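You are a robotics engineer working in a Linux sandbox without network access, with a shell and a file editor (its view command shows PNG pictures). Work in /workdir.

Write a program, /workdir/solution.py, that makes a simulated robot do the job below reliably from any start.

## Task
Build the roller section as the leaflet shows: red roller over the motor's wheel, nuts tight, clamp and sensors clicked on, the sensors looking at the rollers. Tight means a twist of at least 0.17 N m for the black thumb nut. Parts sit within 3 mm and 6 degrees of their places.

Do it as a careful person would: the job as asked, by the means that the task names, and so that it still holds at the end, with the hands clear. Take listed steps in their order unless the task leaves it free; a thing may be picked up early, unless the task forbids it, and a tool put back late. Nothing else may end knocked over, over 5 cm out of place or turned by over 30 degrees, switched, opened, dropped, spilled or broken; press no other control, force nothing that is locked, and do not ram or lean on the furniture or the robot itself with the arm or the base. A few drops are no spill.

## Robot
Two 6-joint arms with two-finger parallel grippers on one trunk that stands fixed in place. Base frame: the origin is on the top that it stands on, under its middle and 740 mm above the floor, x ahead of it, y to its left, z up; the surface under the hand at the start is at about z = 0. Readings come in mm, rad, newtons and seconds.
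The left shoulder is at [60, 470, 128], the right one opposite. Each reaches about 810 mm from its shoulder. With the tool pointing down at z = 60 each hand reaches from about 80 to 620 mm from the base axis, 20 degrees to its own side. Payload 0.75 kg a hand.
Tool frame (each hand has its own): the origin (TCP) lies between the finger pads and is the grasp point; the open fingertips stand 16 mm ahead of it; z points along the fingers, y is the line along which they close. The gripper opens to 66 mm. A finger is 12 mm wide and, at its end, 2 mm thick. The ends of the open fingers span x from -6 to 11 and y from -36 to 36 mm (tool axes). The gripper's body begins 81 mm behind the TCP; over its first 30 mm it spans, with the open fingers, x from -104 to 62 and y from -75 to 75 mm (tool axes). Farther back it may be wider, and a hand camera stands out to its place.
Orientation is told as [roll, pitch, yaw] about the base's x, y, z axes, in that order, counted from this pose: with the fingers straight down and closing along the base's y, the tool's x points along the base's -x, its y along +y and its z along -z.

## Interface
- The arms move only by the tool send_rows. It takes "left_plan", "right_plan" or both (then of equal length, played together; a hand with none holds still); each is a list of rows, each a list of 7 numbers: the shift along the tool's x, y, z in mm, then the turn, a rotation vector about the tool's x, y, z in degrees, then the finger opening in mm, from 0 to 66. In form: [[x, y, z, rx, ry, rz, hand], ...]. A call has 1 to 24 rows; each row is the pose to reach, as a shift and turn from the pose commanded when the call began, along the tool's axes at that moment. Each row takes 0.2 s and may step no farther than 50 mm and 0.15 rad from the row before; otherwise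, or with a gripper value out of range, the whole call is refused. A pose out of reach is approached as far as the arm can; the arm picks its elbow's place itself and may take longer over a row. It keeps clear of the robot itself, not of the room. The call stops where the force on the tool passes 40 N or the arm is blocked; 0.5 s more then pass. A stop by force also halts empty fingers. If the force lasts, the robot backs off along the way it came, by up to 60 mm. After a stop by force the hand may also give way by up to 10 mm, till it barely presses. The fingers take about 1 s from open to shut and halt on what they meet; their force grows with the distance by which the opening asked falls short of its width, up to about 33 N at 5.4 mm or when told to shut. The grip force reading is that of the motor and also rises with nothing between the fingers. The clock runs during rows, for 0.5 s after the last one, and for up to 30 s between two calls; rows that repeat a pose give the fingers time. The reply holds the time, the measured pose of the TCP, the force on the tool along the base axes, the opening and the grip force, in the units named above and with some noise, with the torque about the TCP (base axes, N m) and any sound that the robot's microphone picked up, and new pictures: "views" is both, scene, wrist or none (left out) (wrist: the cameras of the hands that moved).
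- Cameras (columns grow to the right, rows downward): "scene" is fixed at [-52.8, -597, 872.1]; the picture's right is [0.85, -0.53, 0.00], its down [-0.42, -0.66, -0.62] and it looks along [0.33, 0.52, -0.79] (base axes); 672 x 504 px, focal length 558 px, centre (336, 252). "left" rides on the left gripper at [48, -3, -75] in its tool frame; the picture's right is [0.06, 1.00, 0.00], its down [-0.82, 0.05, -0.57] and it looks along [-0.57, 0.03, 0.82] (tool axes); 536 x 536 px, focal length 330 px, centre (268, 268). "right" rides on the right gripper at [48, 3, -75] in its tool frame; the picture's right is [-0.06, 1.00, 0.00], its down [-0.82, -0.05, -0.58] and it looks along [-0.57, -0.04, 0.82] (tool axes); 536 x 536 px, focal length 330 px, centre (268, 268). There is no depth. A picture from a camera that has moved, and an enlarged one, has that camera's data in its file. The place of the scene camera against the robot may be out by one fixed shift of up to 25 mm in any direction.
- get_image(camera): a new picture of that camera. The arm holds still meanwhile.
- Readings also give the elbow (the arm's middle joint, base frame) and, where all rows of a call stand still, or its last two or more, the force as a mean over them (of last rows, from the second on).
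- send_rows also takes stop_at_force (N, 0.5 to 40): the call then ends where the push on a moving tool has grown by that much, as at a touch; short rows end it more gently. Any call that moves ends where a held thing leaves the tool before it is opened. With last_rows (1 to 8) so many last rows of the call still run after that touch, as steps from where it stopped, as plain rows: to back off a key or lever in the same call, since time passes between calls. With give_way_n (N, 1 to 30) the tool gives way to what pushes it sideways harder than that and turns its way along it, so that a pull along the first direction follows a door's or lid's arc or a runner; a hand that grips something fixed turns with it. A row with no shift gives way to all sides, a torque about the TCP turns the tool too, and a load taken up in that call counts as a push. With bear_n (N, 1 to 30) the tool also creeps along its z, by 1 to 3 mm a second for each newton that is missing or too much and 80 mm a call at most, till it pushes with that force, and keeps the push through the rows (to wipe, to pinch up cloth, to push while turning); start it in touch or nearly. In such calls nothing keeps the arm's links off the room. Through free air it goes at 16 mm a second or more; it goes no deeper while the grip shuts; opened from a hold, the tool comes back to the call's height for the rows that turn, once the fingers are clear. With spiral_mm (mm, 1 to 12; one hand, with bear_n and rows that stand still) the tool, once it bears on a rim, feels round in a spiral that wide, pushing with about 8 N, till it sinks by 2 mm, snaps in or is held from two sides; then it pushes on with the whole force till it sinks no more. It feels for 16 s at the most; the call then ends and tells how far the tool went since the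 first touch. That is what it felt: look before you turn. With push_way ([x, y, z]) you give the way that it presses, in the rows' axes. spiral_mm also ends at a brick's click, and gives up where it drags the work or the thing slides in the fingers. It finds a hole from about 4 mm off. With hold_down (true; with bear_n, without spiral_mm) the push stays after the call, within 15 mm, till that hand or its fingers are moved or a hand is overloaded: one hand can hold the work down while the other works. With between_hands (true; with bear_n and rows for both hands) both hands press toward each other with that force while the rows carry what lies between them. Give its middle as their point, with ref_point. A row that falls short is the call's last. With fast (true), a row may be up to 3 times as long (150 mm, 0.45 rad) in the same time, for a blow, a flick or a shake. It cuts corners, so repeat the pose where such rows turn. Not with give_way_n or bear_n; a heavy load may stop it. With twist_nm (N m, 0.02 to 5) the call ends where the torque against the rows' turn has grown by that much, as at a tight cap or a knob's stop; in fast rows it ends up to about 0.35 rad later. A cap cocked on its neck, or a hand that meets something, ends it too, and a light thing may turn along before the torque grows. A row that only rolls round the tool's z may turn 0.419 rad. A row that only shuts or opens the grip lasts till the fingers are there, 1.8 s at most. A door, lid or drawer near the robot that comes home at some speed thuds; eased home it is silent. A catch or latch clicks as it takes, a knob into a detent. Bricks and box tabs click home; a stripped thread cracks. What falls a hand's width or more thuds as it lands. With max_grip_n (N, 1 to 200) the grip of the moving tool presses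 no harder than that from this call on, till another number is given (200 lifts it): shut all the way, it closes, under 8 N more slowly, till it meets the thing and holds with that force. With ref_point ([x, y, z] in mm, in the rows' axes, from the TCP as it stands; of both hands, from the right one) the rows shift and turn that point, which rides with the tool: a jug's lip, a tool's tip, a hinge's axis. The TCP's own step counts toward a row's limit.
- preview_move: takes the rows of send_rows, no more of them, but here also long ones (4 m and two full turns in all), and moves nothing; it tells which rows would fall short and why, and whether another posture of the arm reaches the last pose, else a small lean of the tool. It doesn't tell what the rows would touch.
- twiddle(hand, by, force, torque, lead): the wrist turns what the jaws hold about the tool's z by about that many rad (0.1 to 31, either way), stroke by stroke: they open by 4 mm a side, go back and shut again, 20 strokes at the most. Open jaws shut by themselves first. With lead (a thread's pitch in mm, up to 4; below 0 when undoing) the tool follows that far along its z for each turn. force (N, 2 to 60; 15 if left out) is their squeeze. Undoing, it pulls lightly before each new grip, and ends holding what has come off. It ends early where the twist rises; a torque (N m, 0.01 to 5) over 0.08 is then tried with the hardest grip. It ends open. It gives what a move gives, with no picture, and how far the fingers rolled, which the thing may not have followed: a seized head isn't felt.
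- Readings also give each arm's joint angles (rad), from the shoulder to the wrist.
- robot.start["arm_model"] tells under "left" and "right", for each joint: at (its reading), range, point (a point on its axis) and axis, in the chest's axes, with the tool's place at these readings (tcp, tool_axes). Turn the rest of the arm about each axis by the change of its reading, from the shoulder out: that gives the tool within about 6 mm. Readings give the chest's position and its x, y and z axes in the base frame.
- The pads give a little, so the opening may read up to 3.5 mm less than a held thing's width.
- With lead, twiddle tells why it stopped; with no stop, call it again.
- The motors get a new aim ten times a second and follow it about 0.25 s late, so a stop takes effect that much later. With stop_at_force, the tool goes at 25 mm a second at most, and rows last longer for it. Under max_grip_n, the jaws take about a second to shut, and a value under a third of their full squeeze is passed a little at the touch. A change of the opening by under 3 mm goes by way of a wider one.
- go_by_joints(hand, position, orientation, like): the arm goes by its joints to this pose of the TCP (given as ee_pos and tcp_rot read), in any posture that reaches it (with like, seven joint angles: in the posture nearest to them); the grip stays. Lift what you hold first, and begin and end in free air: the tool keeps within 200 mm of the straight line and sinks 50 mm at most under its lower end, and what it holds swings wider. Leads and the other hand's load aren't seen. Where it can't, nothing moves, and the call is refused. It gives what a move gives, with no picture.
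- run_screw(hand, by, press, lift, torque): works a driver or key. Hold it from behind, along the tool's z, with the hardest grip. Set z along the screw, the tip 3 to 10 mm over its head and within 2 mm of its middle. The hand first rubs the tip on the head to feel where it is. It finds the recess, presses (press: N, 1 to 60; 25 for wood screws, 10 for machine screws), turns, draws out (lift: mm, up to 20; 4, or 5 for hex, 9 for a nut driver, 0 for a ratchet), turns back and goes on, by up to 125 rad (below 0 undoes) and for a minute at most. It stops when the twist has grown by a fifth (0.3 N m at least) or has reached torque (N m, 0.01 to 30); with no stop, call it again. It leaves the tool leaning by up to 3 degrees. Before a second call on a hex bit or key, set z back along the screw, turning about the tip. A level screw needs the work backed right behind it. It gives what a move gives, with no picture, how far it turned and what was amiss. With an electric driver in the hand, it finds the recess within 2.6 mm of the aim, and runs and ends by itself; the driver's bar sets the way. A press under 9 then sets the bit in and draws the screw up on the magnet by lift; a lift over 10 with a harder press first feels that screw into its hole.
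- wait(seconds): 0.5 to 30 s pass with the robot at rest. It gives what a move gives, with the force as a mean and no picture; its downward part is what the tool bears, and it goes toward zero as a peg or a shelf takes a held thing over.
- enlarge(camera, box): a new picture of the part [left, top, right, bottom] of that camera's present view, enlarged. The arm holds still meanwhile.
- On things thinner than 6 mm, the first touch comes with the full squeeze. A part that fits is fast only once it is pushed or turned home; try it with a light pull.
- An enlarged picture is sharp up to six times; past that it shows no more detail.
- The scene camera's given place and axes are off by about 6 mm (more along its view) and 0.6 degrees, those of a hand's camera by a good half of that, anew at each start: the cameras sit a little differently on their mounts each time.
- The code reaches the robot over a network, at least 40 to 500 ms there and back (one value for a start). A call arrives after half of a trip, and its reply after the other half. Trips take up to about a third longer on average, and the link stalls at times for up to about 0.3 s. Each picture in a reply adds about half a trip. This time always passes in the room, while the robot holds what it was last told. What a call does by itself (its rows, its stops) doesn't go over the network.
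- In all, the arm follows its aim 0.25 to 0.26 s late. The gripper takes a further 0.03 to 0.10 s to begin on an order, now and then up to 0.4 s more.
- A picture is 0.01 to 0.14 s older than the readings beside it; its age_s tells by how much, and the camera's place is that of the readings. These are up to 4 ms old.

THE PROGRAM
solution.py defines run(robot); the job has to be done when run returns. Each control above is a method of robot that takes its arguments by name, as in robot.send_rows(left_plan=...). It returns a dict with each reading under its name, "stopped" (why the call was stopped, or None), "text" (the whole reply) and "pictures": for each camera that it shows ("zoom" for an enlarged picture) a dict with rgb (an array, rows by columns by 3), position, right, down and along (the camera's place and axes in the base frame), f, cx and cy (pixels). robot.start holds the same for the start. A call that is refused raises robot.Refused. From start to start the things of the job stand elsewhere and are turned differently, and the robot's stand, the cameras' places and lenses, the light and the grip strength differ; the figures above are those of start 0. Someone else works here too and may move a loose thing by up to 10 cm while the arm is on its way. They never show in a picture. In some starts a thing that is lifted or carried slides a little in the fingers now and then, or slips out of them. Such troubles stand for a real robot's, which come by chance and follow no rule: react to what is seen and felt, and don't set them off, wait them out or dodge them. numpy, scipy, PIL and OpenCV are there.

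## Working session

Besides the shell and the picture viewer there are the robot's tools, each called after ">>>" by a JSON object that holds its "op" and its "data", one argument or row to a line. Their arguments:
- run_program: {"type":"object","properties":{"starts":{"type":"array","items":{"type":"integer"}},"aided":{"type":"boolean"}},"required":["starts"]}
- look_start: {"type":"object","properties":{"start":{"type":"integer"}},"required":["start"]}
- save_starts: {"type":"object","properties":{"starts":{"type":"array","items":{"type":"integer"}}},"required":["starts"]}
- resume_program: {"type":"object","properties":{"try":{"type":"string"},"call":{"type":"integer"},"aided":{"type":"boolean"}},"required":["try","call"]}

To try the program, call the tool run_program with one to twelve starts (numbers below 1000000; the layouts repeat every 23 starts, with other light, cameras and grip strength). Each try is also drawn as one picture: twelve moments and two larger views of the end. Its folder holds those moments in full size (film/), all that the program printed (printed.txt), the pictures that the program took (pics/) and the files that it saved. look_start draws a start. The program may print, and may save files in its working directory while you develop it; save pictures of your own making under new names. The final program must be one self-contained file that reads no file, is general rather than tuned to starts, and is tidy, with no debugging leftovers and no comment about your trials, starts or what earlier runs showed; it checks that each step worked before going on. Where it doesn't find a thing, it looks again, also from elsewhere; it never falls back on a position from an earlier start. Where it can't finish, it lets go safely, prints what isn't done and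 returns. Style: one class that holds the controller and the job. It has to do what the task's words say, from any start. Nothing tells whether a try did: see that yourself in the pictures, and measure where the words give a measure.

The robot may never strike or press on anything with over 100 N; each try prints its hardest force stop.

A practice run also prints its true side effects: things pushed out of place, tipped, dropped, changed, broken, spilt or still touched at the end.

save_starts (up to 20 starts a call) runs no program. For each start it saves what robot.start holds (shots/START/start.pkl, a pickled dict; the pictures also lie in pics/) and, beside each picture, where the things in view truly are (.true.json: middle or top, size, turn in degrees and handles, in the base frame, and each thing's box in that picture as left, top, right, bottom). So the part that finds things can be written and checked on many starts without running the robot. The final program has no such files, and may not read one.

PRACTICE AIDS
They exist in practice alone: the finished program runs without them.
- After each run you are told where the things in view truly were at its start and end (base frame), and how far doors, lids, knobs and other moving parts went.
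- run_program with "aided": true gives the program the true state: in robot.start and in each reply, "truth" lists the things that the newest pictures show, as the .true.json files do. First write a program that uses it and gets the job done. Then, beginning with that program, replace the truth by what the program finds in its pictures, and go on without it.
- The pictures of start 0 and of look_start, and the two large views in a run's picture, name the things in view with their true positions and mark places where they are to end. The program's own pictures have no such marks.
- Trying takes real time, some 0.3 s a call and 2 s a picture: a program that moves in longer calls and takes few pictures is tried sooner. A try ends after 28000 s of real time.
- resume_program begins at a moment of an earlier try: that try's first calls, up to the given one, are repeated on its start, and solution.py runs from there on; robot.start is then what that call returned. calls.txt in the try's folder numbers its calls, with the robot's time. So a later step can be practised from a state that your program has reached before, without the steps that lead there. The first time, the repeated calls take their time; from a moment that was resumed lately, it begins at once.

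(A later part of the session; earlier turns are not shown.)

```bash
cd /workdir/src; wc -l *.py; cat build.py; cat hook.py; cat experiments.py
```

```text
  256 a_geometry.py
  161 ab_models.py
  199 b_vision.py
  105 bb_spot.py
    9 build.py
  188 c1_belief.py
  224 c2_move.py
   93 c3_find.py
  345 c4_job.py
  127 experiments.py
  101 hook.py
 1808 total
import sys
parts=['a_geometry.py','ab_models.py','b_vision.py','bb_spot.py','c1_belief.py','c2_move.py','c3_find.py','c4_job.py']
import os
src=''.join(open('/workdir/src/'+p).read() for p in parts if os.path.exists('/workdir/src/'+p))
open('/workdir/dev/sol.py','w').write(src)
if len(sys.argv)>1:
    mode=sys.argv[1]
    if mode=='final': open('/workdir/solution.py','w').write(src)
    else: open('/workdir/solution.py','w').write("import os\nos.environ['OMP_NUM_THREADS']='1';os.environ['OPENBLAS_NUM_THREADS']='1'\n"+src+'\n\nDEV='+repr(sys.argv[2:])+'\n'+open('/workdir/src/hook.py').read())
import pickle, time, traceback, sys, copy
from PIL import Image
np.set_printoptions(suppress=True, linewidth=200, precision=2)
TRIES = 3; NUDGES = NUDGES[:9]
LOG = dict(drive=[], meas=[], pics=[], calls=[])
_f = open('dev.txt', 'w')
def say(*a):
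    print(*a, file=_f, flush=True)
def s6(v): return '[' + ' '.join('%.2f' % x for x in v[:3]) + ' | ' + ' '.join('%.2f' % x for x in np.degrees(v[3:])) + ']'
class Spy:
    def __init__(s, robot): s._r = robot; s.start = robot.start; s.Refused = robot.Refused; s.n = 0; s.t = 0; s.raw = []
    def __getattr__(s, name):
        f = getattr(s._r, name)
        def g(**k):
            s.n += 1
            r = f(**k)
            s.t = r.get('t', s.t)
            for p in r.get('pictures', {}).values(): s.raw.append({a: b for a, b in p.items() if a != 'rgb'}); s.raw[-1]['n'] = s.n
            LOG['calls'].append((s.n, name, k, {a: b for a, b in r.items() if a not in ('pictures', 'truth')}))
            t = r.get('text', '')
            extra = [l for l in t.split('\n') if l and 'joints allow' not in l and not l.startswith(('t:', 'left_', 'right_', 'chest', 'picture', 'Picture'))]
            if (r.get('stopped') or extra): say('   #%d %s:' % (s.n, name), r.get('stopped'), ' / '.join(extra)[:400])
            return r
        return g
class Dev(RollerSection):
    def look(s, arm):
        p = super().look(arm)
        p.n = s.robot.n
        return p
    def measure(s, arm, pictures, node, *a, **k):
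        f = super().measure(arm, pictures, node, *a, **k)
        name = 'fingers' if node is arm.tool else 'plate' if node is s.plate else node.name
        ns = [getattr(pictures, 'n', 0)]
        rec = dict(n=ns, side=arm.side, name=name, T=f.T, guess=f.T @ inv(step(f.move)), S=f.S, cov=f.cov, support=f.support, count=f.count, q=arm.q.copy(), width=arm.width,
                   camera=s.where(arm.camera), mount=arm.camera.T.copy(), held=arm.held.name if arm.held else None, taken=False, wide=np.any(f.more),
                   things=[(p.name, s.where(p), p.parent is s.plate, p is node) for p in s.parts if p.known], plate=s.where(s.plate))
        f.rec = rec; LOG['meas'].append(rec)
        say('   pic', ns, arm.side[0], name, 'sup %.2f n %d' % (f.support, f.count), 'move', s6(f.move), 'sd', s6(np.sqrt(np.diag(f.cov))), 'sw %.1f' % getattr(f, 'swell', 0), 'wide' if np.any(f.more) else '')
        return f
    def accept(s, f):
        f.rec['taken'] = True
        super().accept(f)
    def drive(s, arm, path, free=True):
        q0, drag = arm.q.copy(), arm.drag.copy()
        try: super().drive(arm, path, free)
        finally: LOG['drive'].append(dict(n=s.robot.n, side=arm.side, q0=q0, path=np.array(path), q=arm.q.copy(), drag=drag, free=free, held=arm.held.name if arm.held else None))
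    def servo(s, arm, goal, *a, **k):
        n, m0 = s.robot.n, between(s.where(arm.tool), goal)
        ok = super().servo(arm, goal, *a, **k)
        say('   #%d servo' % s.robot.n, s.robot.n - n, 'calls from', s6(m0), 'to', s6(between(s.where(arm.tool), goal)))
        return ok
    def mount(s, *a, **k):
        state = {a: b for a, b in vars(s).items() if a not in ('robot', 'reply')}
        pickle.dump(state, open('state_%d.pkl' % s.done, 'wb'))
        say('==== step', s.done, a[0], 'call', s.robot.n)
        super().mount(*a, **k)
    def set_fingers(s, arm, opening):
        super().set_fingers(arm, opening)
        if not (arm.held and arm.held.parent is s.plate): say('   #%d fingers' % s.robot.n, opening, '->', arm.width, s.reply[arm.side + '_finger_force'])
    def roll(s, arm, angle, force=0.0):
        t = super().roll(arm, angle, force)
        if angle > 0: say('   #%d roll %.2f twist %.2f' % (s.robot.n, angle, t), 'tool', s6(six(inv(s.where(s.plate)) @ s.where(arm.tool)))[:22], 'w', arm.width)
        return t
    def sight(s, arm, guides):
        super().sight(arm, guides)
        say('   held in plate', s6(six(inv(s.where(s.plate)) @ s.where(arm.held))), 'F', s.reply[arm.side + '_ft_force'], 'w', arm.width)
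    def pick(s, way):
        say('#%d t=%.0f cpu=%.0f pick' % (s.robot.n, s.robot.t, time.process_time()), way.arm.side, way.part.name, 'cost %.2f' % way.cost, s6(between(pose(turn=TOOL_DOWN), way.part.T @ way.turn @ way.grasp)))
        ok = super().pick(way)
        say('   picked', ok)
        return ok
def _wrap(name):
    f = getattr(RollerSection, name)
    def g(s, *a, **k):
        words = [getattr(x, 'side', None) or getattr(x, 'name', None) or (x if isinstance(x, (str, int, float)) else '') for x in a]
        say('#%d t=%.0f cpu=%.0f %s' % (s.robot.n, s.robot.t, time.process_time(), name), *words)
        try: return f(s, *a, **k)
        except RuntimeError as e:
            say('  !! %s: %s' % (name, e)); raise
    setattr(Dev, name, g)
for _n in ('find_plate', 'calibrate', 'survey', 'insert', 'set_down', 'release', 'press', 'tighten', 'inspect', 'search', 'relay', 'free_hands', 'dip', 'fetch', 'push_home'):
    if hasattr(RollerSection, _n): _wrap(_n)
exec(open('/workdir/src/experiments.py').read())
def run(robot):
    spy = Spy(robot)
    if len(DEV) > 1 and DEV[1].endswith('.pkl'):
        job = Dev.__new__(Dev); vars(job).update(pickle.load(open(DEV.pop(1), 'rb'))); job.robot = spy
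        for p in job.parts: p.kind = KINDS[p.name]
        job.plate.kind = PLATE; job.reply = robot.start
    else: job = Dev(spy)
    try:
        globals()[DEV[0]](job, *DEV[1:]) if DEV else job.build()
    except Exception:
        say(traceback.format_exc()); print(traceback.format_exc()[-300:])
    finally:
        for a in job.arms: say(a.side, 'errors', np.degrees(a.wrist.errors[:6]), a.wrist.errors[6:12] * 100, np.degrees(a.wrist.errors[12:]), 'mount', s6(six(inv(a.mount) @ a.camera.T)), 'drag', (a.drag.T * 1000).round(1).tolist())
        say('plate', s6(six(job.plate.T)))
        for p in job.parts: say(p.name, p.known, s6(six(job.where(p))), 'mounted ' + s6(six(inv(p.seat) @ p.T)) if p.seat is not None else '')
        say('calls', spy.n, 't', spy.t, 'cpu', time.process_time())
        LOG['raw'] = spy.raw; LOG['chains'] = {a.side: vars(a.chain) for a in job.arms}; LOG['mounts'] = {a.side: a.mount for a in job.arms}
        pickle.dump(LOG, open('log.pkl', 'wb'))
def steps(job, *which):
    if not job.plate.known: job.prepare()
    for k in [k for w in which for k in range(int(w.split('-')[0]), int(w.split('-')[-1]) + 1)]:
        job.done = k
        name, seat, carriers = STEPS[k]
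        if any(p.seat is None for p in job.parts if p.name in carriers): continue
        try: job.mount(*STEPS[k]); print(k, end=' ')
        except RuntimeError as e:
            say('FAILED', k, e); print('[%d %s]' % (k, e), end=' ')
    job.free_hands()
    job.done += 1
    pickle.dump({a: b for a, b in vars(job).items() if a not in ('robot', 'reply')}, open('state_%d.pkl' % job.done, 'wb'))
def nutprobe(job):
    name, seat, _ = STEPS[4]
    arm = job.fetch(name, job.seat_pose(KINDS[name], seat, []))
    part = arm.held
    job.insert(arm, seat, [])
    def rep(tag):
        r = job.reply
        say(tag, 'nut', s6(six(inv(job.where(job.plate)) @ job.where(part))), 'q7 %.3f' % arm.q[ROLL], 'aim7 %.3f' % backward(arm.chain, arm.aim, arm.q)[ROLL], 'F', r[arm.side + '_ft_force'], 'M', r[arm.side + '_wrist_torque'], 'w', arm.width)
    rep('start')
    job.press(arm, 4); rep('pressed'); job.sight(arm, [])
    for d in ((6, 0), (-6, 0), (0, 6), (0, -6)):
        c = job.aim_for(arm, arm.q); T = forward(arm.chain, c)[0]
        job.send(arm, [backward(arm.chain, pose((*d, 0)) @ T, c)] * 2); rep('side %s' % (d,))
        job.send(arm, [c] * 2); rep('back')
    job.sight(arm, [])
    down = -4 * forward(arm.chain, arm.q)[1][2] * 1e-3 / STIFFNESS
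    c = job.aim_for(arm, arm.q, np.eye(6)[SHOULDER]) + down
    job.send(arm, [c] * 2); rep('bearing')
    for k in range(1, 9):
        job.send(arm, [c + np.eye(6)[ROLL] * 0.4 * k]); rep('turn')
    job.sight(arm, [])
    job.press(arm, -3); rep('pulled'); job.sight(arm, [])
def nut2(job, step_no='4'):
    name, seat, _ = STEPS[int(step_no)]
    arm = job.fetch(name, job.seat_pose(KINDS[name], seat, []))
    part = arm.held
    job.insert(arm, seat, [])
    E = np.eye(6)
    way = -np.sign(forward(arm.chain, arm.q)[1][5, ROLL])
    lag = lambda: way * (backward(arm.chain, arm.aim, arm.q)[ROLL] - arm.q[ROLL] + arm.drag[ROLL, 0]) * STIFFNESS[ROLL]
    def rep(tag):
        r = job.reply
        say(tag, '#%d' % job.robot.n, 'tool', s6(between(job.where(job.plate) @ seat @ pose(turn=TOOL_DOWN), job.where(arm.tool))), 'lag %.3f' % lag(), 'M', r[arm.side + '_wrist_torque'][2], 'w', arm.width, r[arm.side + '_finger_force'])
    job.press(arm, 4)
    job.sight(arm, [])
    grasp = min(part.kind.grasps, key=lambda g: length(six(g @ part.T)))
    start = lambda h: job.where(job.plate) @ seat @ flat(0, 0, h, 45) @ grasp
    job.attach(part, job.plate); arm.held = None
    middle = arm.q[ROLL]
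    def turn(to, force):
        down = -force * forward(arm.chain, arm.q)[1][2] * 1e-3 / STIFFNESS
        c = job.aim_for(arm, arm.q, E[SHOULDER] * (force > 0)) + down
        end = c + E[ROLL] * (to - arm.q[ROLL])
        job.send(arm, [c, end, end])
    for k in range(36):
        turn(middle + way * np.pi / 4, 3 if k < 6 else 0.01); rep('turn %d' % k)
        if lag() > 0.12: break
        job.send(arm, [job.aim_for(arm, arm.q)])
        job.set_fingers(arm, 32)
        if k % 3 == 0:
            pic = job.look(arm); job.observe(arm, pic, job.plate)
            job.restart(part, job.plate, seat @ flat(0, 0, part.T[2, 3] - 5.5, -45), spread((0.3, 0.3, 1.5), (0.5, 0.5, 8)))
            job.observe(arm, pic, part, 0.4); say('nut z', part.T[2, 3])
        job.move(arm, start(max(0, part.T[2, 3] - 7.5))); rep('  back')
        arm.opening = 0.0
        job.read(job.robot.send_rows(**{arm.side + "_plan": [[0, 0, 0, 0, 0, 0, 0]]}, max_grip_n=12))
    job.send(arm, [job.aim_for(arm, arm.q)] * 2); rep('relaxed')
    job.set_fingers(arm, 32)
    pic = job.look(arm); job.observe(arm, pic, job.plate)
    job.restart(part, job.plate, seat @ flat(0, 0, part.T[2, 3] - 5.5, -45), spread((0.3, 0.3, 1.5), (0.5, 0.5, 8)))
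    job.observe(arm, pic, part, 0.4); say('nut z', part.T[2, 3])
    job.move(arm, start(0)); arm.opening = 0.0
    job.read(job.robot.send_rows(**{arm.side + "_plan": [[0, 0, 0, 0, 0, 0, 0]]}, max_grip_n=200)); rep('hard')
    c = job.aim_for(arm, arm.q)
    for k in range(1, 30):
        job.send(arm, [c + E[ROLL] * way * 0.02 * k] * 2); rep('tight %d q7 %.3f' % (k, arm.q[ROLL]))
    job.send(arm, [job.aim_for(arm, arm.q)] * 2); rep('relaxed')
    job.set_fingers(arm, 34)
    job.move(arm, raised(job.where(arm.tool), 30), pace=10)
    job.look(arm)
def zone(job):
    arm = job.arms[1]
    job.jump(arm, job.joints_for(arm, flat(290, -380, 150) @ pose(turn=TOOL_DOWN)))
    row = lambda T: [float(v) for v in six(inv(arm.aim) @ T) * np.r_[1, 1, 1, [180 / np.pi] * 3]] + [50.0]
    base = np.array([60, -470, 0.]); out = []; first = True
    for az in (10, 60):
      u = np.array([np.cos(np.radians(az)), np.sin(np.radians(az)), 0])
      for tilt in (0, 15, 30):
        for yaw in (0, 45, 90, -45, -90, 135, 160):
          for z in (25, 90):
            Ts = [pose(base + u * r + UP * z, rot(np.cross(UP, u) * np.radians(tilt)) @ rot(UP * np.radians(az + yaw)) @ TOOL_DOWN) for r in range(230, 95, -10)]
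            r = job.robot._r.preview_move(right_plan=[row(T) for T in Ts])
            if first: say({k: v for k, v in r.items() if k != 'pictures'}); first = False
            out.append((az, tilt, yaw, z, r['text'], [job.joints_for(arm, T) for T in Ts]))
    pickle.dump(out, open('zone.pkl', 'wb'))
def zone2(job):
    arm = job.arms[1]
    job.jump(arm, job.joints_for(arm, flat(290, -400, 120) @ pose(turn=TOOL_DOWN)))
    row = lambda T, w: [float(v) for v in six(inv(arm.aim) @ T) * np.r_[1, 1, 1, [180 / np.pi] * 3]] + [w]
    base = np.array([60, -470, 0.]); out = []
    rng = np.random.default_rng(0)
    for w in (28., 56.):
      job.set_fingers(arm, w)
      for k in range(130):
            az = rng.uniform(0, 70); yaw = rng.uniform(-100, 100); z = rng.choice([20, 25, 34, 50, 70, 100]); tilt = rng.uniform(0, 32) * (k % 3 > 0); td = rng.uniform(-90, 90)
            u = np.array([np.cos(np.radians(az)), np.sin(np.radians(az)), 0])
            Ts = [pose(base + u * r + UP * z, rot(rot(UP * np.radians(td)) @ np.cross(UP, u) * np.radians(tilt)) @ rot(UP * np.radians(az + yaw)) @ TOOL_DOWN) for r in np.r_[230, np.arange(188, 97, -4)]]
            r = job.robot._r.preview_move(right_plan=[row(T, w) for T in Ts])
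            out.append((w, az, tilt, td, yaw, z, {a: b for a, b in r.items() if a != 'pictures'}, Ts))
    pickle.dump(out, open('zone.pkl', 'wb'))
def lifttest(job):
    job.prepare()
    seat = job.seat_pose(KINDS['steel roller'], STEPS[9][1], [])
    for k in range(2):
        part = sorted(job.loose('steel roller'), key=lambda p: length(p.T[:2, 3] - (60, 470)))[k]
        way = job.ways([part], seat, job.arms)[0]; arm = way.arm
        job.pick(way)
        T0 = job.where(arm.tool)
        for h in (4, 8, 14, 20, 30, 45, 60, 80, 100):
            job.move(arm, raised(T0, h), pace=10)
            job.track(arm, job.look(arm))
            say('h', h, 'roller', s6(six(job.where(part))), 'in tool', s6(six(part.T)), job.reply['left_ft_force'])
        job.read(job.robot.send_rows(left_plan=[[0, 0, 0, 0, 0, 0, 0]], views='scene'))
        job.set_down(arm, part.home)
    zone2(job)
```

```bash
cd /workdir/src; cat a_geometry.py ab_models.py
```

```text
"""Builds the roller section with two arms, guided by the hand cameras.

Every part is a small set of convex solids. Parts are found by colour and located by fitting their
edges. One Kalman filter ties the parts, the plate, the camera mounts and the arms' joint errors
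together, and the arms are servoed through their joint friction to the poses that it gives.
Lengths are in mm.
"""
import contextlib
import functools
import itertools
import re
from types import SimpleNamespace as Bag

import cv2
import numpy as np
from scipy.linalg import block_diag
from scipy.spatial import ConvexHull
from scipy.spatial.transform import Rotation

cv2.setNumThreads(1)

UP = np.array([0.0, 0.0, 1.0])
TOOL_DOWN = np.diag([-1.0, 1.0, -1.0])


# ---------------------------------------------------------------------------------------- poses
def pose(at=(0, 0, 0), turn=None):
    """A 4x4 pose from a position and a rotation matrix."""
    T = np.eye(4)
    T[:3, 3] = at
    if turn is not None:
        T[:3, :3] = turn
    return T


def rot(vector):
    return cv2.Rodrigues(np.array(vector, float))[0]


def turned(x=0.0, y=0.0, z=0.0):
    """A pure turn: degrees about x, then y, then z."""
    return pose(turn=Rotation.from_euler("xyz", (x, y, z), degrees=True).as_matrix())


def flat(x, y, z=0.0, yaw=0.0):
    return pose((x, y, z), rot(UP * np.radians(yaw)))


def raised(T, height):
    return pose(UP * height) @ T


def inv(T):
    return pose(-T[:3, :3].T @ T[:3, 3], T[:3, :3].T)


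def put(T, points):
    return np.asarray(points, float) @ T[:3, :3].T + T[:3, 3]


def step(vector):
    """A pose from a shift and a rotation vector."""
    return pose(vector[:3], rot(vector[3:]))


def six(T):
    return np.r_[T[:3, 3], Rotation.from_matrix(T[:3, :3]).as_rotvec()]


def between(A, B):
    """The shift and the rotation vector, in base axes, that lead from pose A to pose B."""
    return six(pose(B[:3, 3] - A[:3, 3], B[:3, :3] @ A[:3, :3].T))


def skew(v):
    return np.array([[0, -v[2], v[1]], [v[2], 0, -v[0]], [-v[1], v[0], 0]])


def adjoint(T):
    """Carries a small step in T's own axes over to the axes that T is given in."""
    R = T[:3, :3]
    return np.block([[R, skew(T[:3, 3]) @ R], [np.zeros((3, 3)), R]])


def spread(mm, degrees):
    """Covariance of a small step with these standard deviations."""
    return np.diag(np.r_[np.ones(3) * mm, np.radians(np.ones(3) * degrees)] ** 2)


def level_spread(T, mm, degrees):
    """Covariance, in T's own axes, of a step whose standard deviations are told in base axes."""
    A = adjoint(pose(turn=T[:3, :3].T))
    return A @ spread(mm, degrees) @ A.T


def length(v):
    return np.linalg.norm(v, axis=-1)


def unit(v):
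    return v / (length(v)[..., None] + 1e-12)


def yaw_of(T):
    return np.degrees(np.arctan2(T[1, 0], T[0, 0]))


def wrap(angle, period=360.0):
    return (angle + period / 2) % period - period / 2


# ----------------------------------------------------------------------------------------- arms
JOINTS = [0, 1, 3, 4, 5, 6]
SHOULDER, ELBOW, ROLL = 1, 2, 5


def read_chain(start, side):
    """An arm's joint axes in the base frame."""
    model = start["arm_model"][side]
    square = lambda axes: Rotation.from_matrix(np.array(axes, float).T).as_matrix()
    chest = pose(start["chest position"], square(start["chest axes"]))
    at, point, axis, limits = (np.array(model[key], float)[JOINTS] for key in ("at", "point", "axis", "range"))
    return Bag(at=at, point=put(chest, point), axis=unit(axis @ chest[:3, :3].T), limits=limits,
               tool=chest @ pose(model["tcp"], square(model["tool_axes"])))


def forward(chain, q):
    """The tool's pose, its Jacobian, and a point on each joint's axis."""
    R, shift, axes, points = np.eye(3), np.zeros(3), np.empty((6, 3)), np.empty((6, 3))
    for j in range(6):
        axes[j], points[j] = R @ chain.axis[j], R @ chain.point[j] + shift
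        R = R @ rot(chain.axis[j] * (q[j] - chain.at[j]))
        shift = points[j] - R @ chain.point[j]
    T = pose(shift, R) @ chain.tool
    return T, np.vstack([np.cross(axes, T[:3, 3] - points).T, axes.T]), points


def backward(chain, T, q):
    """Joint angles near q that give this pose, or None."""
    for _ in range(40):
        now, J, _ = forward(chain, q)
        miss = between(now, T)
        if length(miss[:3]) < 1e-3 and length(miss[3:]) < 1e-5:
            return q
        change = np.linalg.lstsq(J, miss, rcond=None)[0]
        q = q + change * min(1.0, 0.4 / np.abs(change).max())
        if q[ELBOW] < 0.2:
            return None
    return None


def weight_torques(chain, q, payload=0.0):
    """The rough torque (N m) that the arm's weight and a payload (kg) put on each joint."""
    T, J, p = forward(chain, q)
    masses = ((0.8, (p[1] + p[2]) / 2, 2), (0.8, (p[2] + p[4]) / 2, 3), (0.9, (p[4] + T[:3, 3]) / 2, 5),
              (payload, T[:3, 3], 5))
    torques = np.zeros(6)
    for mass, at, borne_by in masses:
        torques[:borne_by] += (np.cross(at - p, -9.81e-3 * mass * UP) * J[3:].T).sum(1)[:borne_by]
    return torques


# --------------------------------------------------------------------------------------- solids
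COLOURS = dict(mat=(35, 82, 103), plate=(192, 187, 182), pink=(150, 60, 78), green=(104, 136, 72),
               navy=(32, 36, 72), grey=(66, 66, 68), steel=(140, 142, 144), gear=(114, 115, 117),
               black=(34, 34, 34), red=(148, 51, 58), purple=(115, 106, 146), yellow=(164, 144, 58),
               blue=(52, 84, 130), white=(200, 198, 198), cap=(91, 84, 86), tray=(60, 60, 62),
               hole=(36, 36, 36), bore=(14, 14, 14), hidden=(33, 33, 33))
PAINT = {name: k for k, name in enumerate(COLOURS)}
OPPONENT = np.array([[0.33, 0.33, 0.33], [0.7, -0.7, 0.0], [0.4, 0.4, -0.8]])
TINT = np.log(np.array(list(COLOURS.values()), float) + 12) @ OPPONENT.T


def hull(paint, corners, edges=(), rounding=0.0):
    """A convex solid; its edges are pairs of corner numbers."""
    corners = np.array(corners, float)
    planes = np.unique(np.round(ConvexHull(corners).equations, 6), axis=0)
    return Bag(paint=PAINT[paint], corners=corners, planes=planes, edges=list(edges), rounding=rounding, radius=None)


def prism(paint, outline, low, high, axis=2, rounding=0.0):
    """A convex outline drawn out from low to high along an axis."""
    n = len(outline)
    corners = [np.insert(np.array(p, float), axis, h) for h in (low, high) for p in outline]
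    edges = [(a + k, a + (k + 1) % n) for a in (0, n) for k in range(n)] + [(k, k + n) for k in range(n)]
    return hull(paint, corners, edges, rounding)


def box(paint, x0, x1, y0, y1, z0, z1, rounding=0.0):
    return prism(paint, [(x0, y0), (x1, y0), (x1, y1), (x0, y1)], z0, z1, 2, rounding)


def rod(paint, a, b, radius, rounding=0.0):
    a, b = np.array(a, float), np.array(b, float)
    axis = unit(b - a)
    u = unit(np.cross(axis, (0.3, 0.5, 0.8)))
    v = np.cross(axis, u)
    angles = np.arange(12)[:, None] * np.pi / 6
    ring = 1.02 * radius * (np.cos(angles) * u + np.sin(angles) * v)
    return Bag(paint=PAINT[paint], corners=np.vstack([a + ring, b + ring]), a=a, b=b, axis=axis, u=u, v=v,
               radius=radius, rounding=rounding)


def moved(solid, T):
    """A copy of a solid at another pose."""
    copy = Bag(**vars(solid))
    copy.corners = put(T, solid.corners)
    if solid.radius is None:
        copy.planes = solid.planes @ inv(T)
    else:
        copy.a, copy.b = put(T, [solid.a, solid.b])
        copy.axis, copy.u, copy.v = np.array([solid.axis, solid.u, solid.v]) @ T[:3, :3].T
    return copy


def edge_runs(s):
    """For each edge of a solid: its length, and a function from a fraction of it to point, way and two normals."""
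    if s.radius is None:
        for i, j in s.edges:
            a, b = s.corners[i], s.corners[j]
            off = np.abs(s.planes @ np.r_[a, 1]) + np.abs(s.planes @ np.r_[b, 1])
            first, second = s.planes[np.argsort(off)[:2], :3]
            way, span = unit(b - a), length(b - a) - 1.0 - s.rounding
            yield span, lambda t: ((a + b) / 2 + (t - 0.5) * span * way, way, first, second)
    else:
        out = lambda t: np.cos(2 * np.pi * t) * s.u + np.sin(2 * np.pi * t) * s.v
        for end, normal in ((s.a, -s.axis), (s.b, s.axis)):
            yield 2 * np.pi * s.radius, lambda t: (end + s.radius * out(t), out(t + 0.25), out(t), normal)


def shape(solids, counts=None):
    """A rigid set of solids with points strewn along its edges."""
    rows, numbers = [np.zeros((0, 15))], []
    for k, s in enumerate(solids):
        for span, run in edge_runs(s):
            n = max(0, int(span / 0.5)) if counts is None else counts[len(numbers)]
            numbers.append(n)
            serial = np.arange(n)[:, None]
            columns = run((serial + 0.5) / max(n, 1)) + (k, serial - n // 2, s.rounding)
            rows.append(np.hstack([column + np.zeros((n, 1)) for column in columns]))
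    return Bag(solids=solids, rows=np.vstack(rows), counts=numbers, corners=np.vstack([s.corners for s in solids]))


def clearance(solids, points):
    """About how far each of the points is from the solids."""
    least = np.full(len(points), np.inf)
    for s in solids:
        if s.radius is None:
            off = (points @ s.planes[:, :3].T + s.planes[:, 3]).max(1)
        else:
            h = (points - s.a) @ s.axis
            off = np.max([length(points - s.a - h[:, None] * s.axis) - s.radius, -h, h - length(s.b - s.a)], 0)
        least = np.minimum(least, off)
    return least


# ---------------------------------------------------------------------------------------- parts
# The plate's x runs along the roller section, its y points to the sensor posts and its top is at z = 0.
# A part's axes are those of the plate when it sits in its place.
PLATE_TOP = 16.0
WALL_TOP = 60.3
SLOTS = [38.0 * k - 95.0 for k in range(6)]


def hole(x, y, z, radius, paint="hole"):
    return rod(paint, (x, y, z - 0.1), (x, y, z + 0.02), radius)


def plate_solids():
    solids = [box("plate", -185, 185, -60, 80, -13, 0, 0.8)]
    for s, paint, edge in ((-1, "pink", -60), (1, "green", 80)):
        solids += [box(paint, -148, 148, 35 * s - 4, 35 * s + 4, -0.5, 0.03),
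                   box("grey", 76 * s - 7, 76 * s + 7, 57, 71, 0, 58, 0.8),
                   box("grey", 76 * s - 4, 76 * s + 4, 60, 68, 58, 68, 0.8),
                   box("grey", 44.2 * s - 77.5, 44.2 * s - 74.5, -12, 12, 0, 5, 0.5),
                   box("grey", -77, -57, 15.2 * s - 1.5, 15.2 * s + 1.5, 0, 5, 0.5),
                   rod("steel", (-44.2, 18.1 * s, 0), (-44.2, 18.1 * s, 7.5), 1.9)]
        for e in (-1, 1):
            solids += [rod("steel", (160 * e, 35 * s, 0), (160 * e, 35 * s, 17), 2.8),
                       box("navy", 170.6 * e, 185.9 * e, edge - 8 * s, edge + 0.9 * s, -13, 0.6, 0.8)]
    return solids


def motor_solids():
    return [box("green", -42, 42, -13.1, 13.1, 0, 4.5, 0.7), box("gear", -39.7, 3.5, -11.3, 11.3, 4.5, 32.7, 0.7),
            rod("steel", (3.5, 0, 17), (35.7, 0, 17), 12), rod("cap", (35.7, 0, 17), (40.7, 0, 17), 12, 1.0),
            rod("black", (-19, 14.4, 22.5), (-19, 21.5, 22.5), 16.8, 1.0),
            rod("pink", (-19, 21.4, 22.5), (-19, 21.6, 22.5), 9)]


def clamp_solids():
    return [box("pink", -8, 8, -22, 22, 31, 35.5, 0.7)] + [box("pink", -8, 8, 14 * s, 22 * s, 0, 31, 0.7) for s in (-1, 1)]


def frame_solids(paint):
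    floor = 49.3
    solids = [box(paint, -174, 174, -12, 12, 0, 5.5, 0.7), box(paint, -126, 126, -4, 4, 5.5, floor, 0.7)]
    for a, b in zip([-126] + [x + 3.5 for x in SLOTS], [x - 3.5 for x in SLOTS] + [126]):
        outline = [(a, floor), (b, floor), (b, WALL_TOP - 2), (b - 2, WALL_TOP), (a + 2, WALL_TOP), (a, WALL_TOP - 2)]
        solids.append(prism(paint, outline, -4, 4, 1, 0.7))
    solids += [rod("steel", (x, 0, WALL_TOP), (x, 0, 69), 2.5, 1.0) for x in (-116, -76, 76, 116)]
    return solids + [hole(x, 0, 5.5, 3.6) for x in (-160, 160)]


def nut_solids():
    angles = np.radians(np.arange(12) * 30 + 15)
    return [prism("black", 12.35 * np.c_[np.cos(angles), np.sin(angles)], 4, 15, 2, 0.7),
            rod("black", (0, 0, 0), (0, 0, 4), 7), hole(0, 0, 15, 3.35, "bore")]


def roller_solids(paint):
    return [rod(paint, (0, -27, 0), (0, 27, 0), 11, 1.0), rod("black", (0, -30, 0), (0, 30, 0), 5),
            rod("steel", (0, -40, 0), (0, 40, 0), 3)]


def rail_solids():
    return [box("purple", -105, 105, -6, 6, 0, 12, 0.7)] + [hole(x, 0, 12, 3) for x in (-76, 76)]


def stop_solids():
    return [box("yellow", -7, 7, -43, 43, 0, 18, 0.7)] + [hole(0, y, 18, 3.2) for y in (-35, 35)]


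def sensor_solids():
    return [box("blue", -13, 13, -9, 9, 0, 28, 0.8), prism("white", [(-8, 6), (0, -6), (8, 6)], 27.9, 28.03),
            rod("black", (-4, -9, 22), (-4, -15, 22), 2.5, 1.5), rod("steel", (4, -9, 22), (4, -15, 22), 2.5, 1.5)]


def fingers(opening, paint="hidden"):
    """Both fingers in the tool's axes."""
    solids = []
    for s in (-1, 1):
        corners = np.array([(7.8, 0.1, 16), (-2.1, 0.1, 16), (7.8, 2, 16), (-2.1, 2, 16),
                            (22.8, 25.8, -50), (-23.7, 5.6, -50), (21.7, 5.6, -50), (-23.7, 25.8, -50)])
        root = [(-24, -49), (19, -41), (26.5, -46), (29, -53), (23, -85), (-35, -85)]
        solids += [hull(paint, (corners + (0, opening / 2, 0)) * (1, s, 1), [(0, 1), (2, 4), (1, 5)]),
                   hull("hidden", [(x, s * (opening / 2 + y), z) for x, z in root for y in (5.5, 32)])]
    return shape(solids)


def grasps(tip, across, width, leans=(0,), spins=(0,), pad=3.0):
    """Poses of the tool on a part: the fingertips go to tip and close along the axis across, on this width.

    The hand may lean about the closing line, and spin about the y of a round part.
    """
    return [Bag(width=width, T=turned(y=spin) @ pose(tip + UP * 5 * abs(np.sin(np.radians(lean))))
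                @ turned(y=lean, z=flip + 90 * (across == "x")) @ pose(turn=TOOL_DOWN) @ pose((-pad, 0, -FINGERTIP[2])))
            for flip in (0, 180) for lean in leans for spin in spins]


def kind(solids, paint, count, period, holds, rim, pegs=(0, 0), spins=(0,), rests=(0.0,), click=False):
    """What the job needs to know about one kind of part.

    paint: the colour to look for; period: the turn after which it looks the same; rim: its height over its seat when
    it first touches; pegs: this point and its opposite must be in line then; rests: the heights at which it may lie.
    """
    turns = [turned(y=spin, z=yaw) for yaw in range(0, 360, period) for spin in spins]
    return Bag(model=shape(solids), paint=PAINT[paint], count=count, period=period, grasps=holds, turns=turns, rim=rim,
               pegs=np.outer((-1, 1), np.r_[pegs, 0.0]), rests=rests, click=click)


def frame_kind(paint):
    return kind(frame_solids(paint), paint, 1, 180, grasps((0, 0, 40), "y", 8, TILTS), 17, (160, 0))


def roller_kind(paint, count):
    holds = grasps((0, 0, -6), "x", 22, (0, -14, 14, -28, 28), TILTS[:7])
    return kind(roller_solids(paint), paint, count, 180, holds, 13, (0, 35), TILTS[:7], (ON_TRAY, 11.0))


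FINGERTIP = np.array([3.0, 0.0, 16.0])
TILTS = (0, -8, 8, -16, 16, -24, 24, -32, 32)
PLATE = kind(plate_solids(), "plate", 1, 360, [], 0, rests=(PLATE_TOP,))
TRAY = shape([box("tray", -25, 25, -42, 42, 0, 3.9)])
ON_TRAY = 15.0
CRADLES = [pose((x, y, 0)) for x in (-50, 0, 50) for y in (-100, 0, 100) if x or y]  # a roller's neighbours in the tray
KINDS = {
    "pink frame": frame_kind("pink"),
    "green frame": frame_kind("green"),
    "rail": kind(rail_solids(), "purple", 2, 180, grasps((0, 0, 3), "y", 12, TILTS), 8.7, (76, 0)),
    "stop": kind(stop_solids(), "yellow", 2, 180, grasps((0, 0, 5), "x", 14, TILTS), 8.7, (0, 35)),
    "red roller": roller_kind("red", 1),
    "clamp": kind(clamp_solids(), "pink", 1, 180, grasps((0, 0, 18), "y", 44) + grasps((0, 0, 20), "x", 16, TILTS),
                  7.5, (0, 18), click=True),
    "sensor": kind(sensor_solids(), "white", 2, 360, grasps((0, 0, 10), "x", 26, TILTS[:5]), 10, (8, 0), click=True),
    "motor": kind(motor_solids(), "gear", 1, 360, grasps((11, 0, 9), "y", 24), 5, (40, 0)),
    "steel roller": roller_kind("steel", 5),
    "nut": kind(nut_solids(), "black", 4, 30, grasps((0, 0, 8), "y", 24, pad=0.5), 11.5),
}

# The leaflet's steps: the part, its seat on the plate, and the frames that carry it.
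BOTH = ("pink frame", "green frame")
STEPS = ([("motor", flat(-76, 0), ()), ("clamp", flat(-44.2, 0), ()),
          ("green frame", flat(0, 35), ()), ("pink frame", flat(0, -35), ())]
         + [("nut", flat(x, y, 5.5), ()) for x in (160, -160) for y in (35, -35)]
         + [("red roller" if x == SLOTS[0] else "steel roller", flat(x, 0, 52.3), BOTH) for x in SLOTS[::-1]]
         + [("rail", flat(0, 35, WALL_TOP), BOTH[1:]), ("rail", flat(0, -35, WALL_TOP), BOTH[:1])]
         + [("stop", flat(x, 0, WALL_TOP), BOTH) for x in (116, -116)]
         + [("sensor", flat(x, 64, 58), ()) for x in (76, -76)])

# The hands keep off the table, the walls, the leaflet's stand, the camera mast and the arms' feet.
KEEP_OFF = [box("mat", -200, 900, -900, 900, -50, 0), box("mat", 735, 900, -900, 900, 0, 900),
            box("mat", -200, 900, 625, 900, 0, 900), rod("mat", (0, 0, 0), (0, 0, 900), 55),
            prism("mat", [(503, 0), (640, 260), (700, 0)], -235, 235, 1)]
KEEP_OFF += [rod("mat", (60, y, 0), (60, y, top), radius) for y in (-470, 470) for top, radius in ((50, 105), (150, 65))]


def hand_points(opening):
    """Points on the outside of the gripper, in the tool's axes."""
    finger = [(x, s * (opening / 2 + y), z) for s in (-1, 1) for z in np.linspace(16, -50, 9)
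              for x in (7.8 + 0.23 * (16 - z), 3, -2.1 - 0.33 * (16 - z)) for y in (0.5, 2 + 0.36 * (16 - z))]
    body = [(x * u, y * v, z) for x, y in ((25, 75), (62, 25), (104, 25)) for u in (-1, 1) for v in (-1, 1)
            for z in (-78, -115, -150) if x * u < 100]
    return np.array(finger + body)
```

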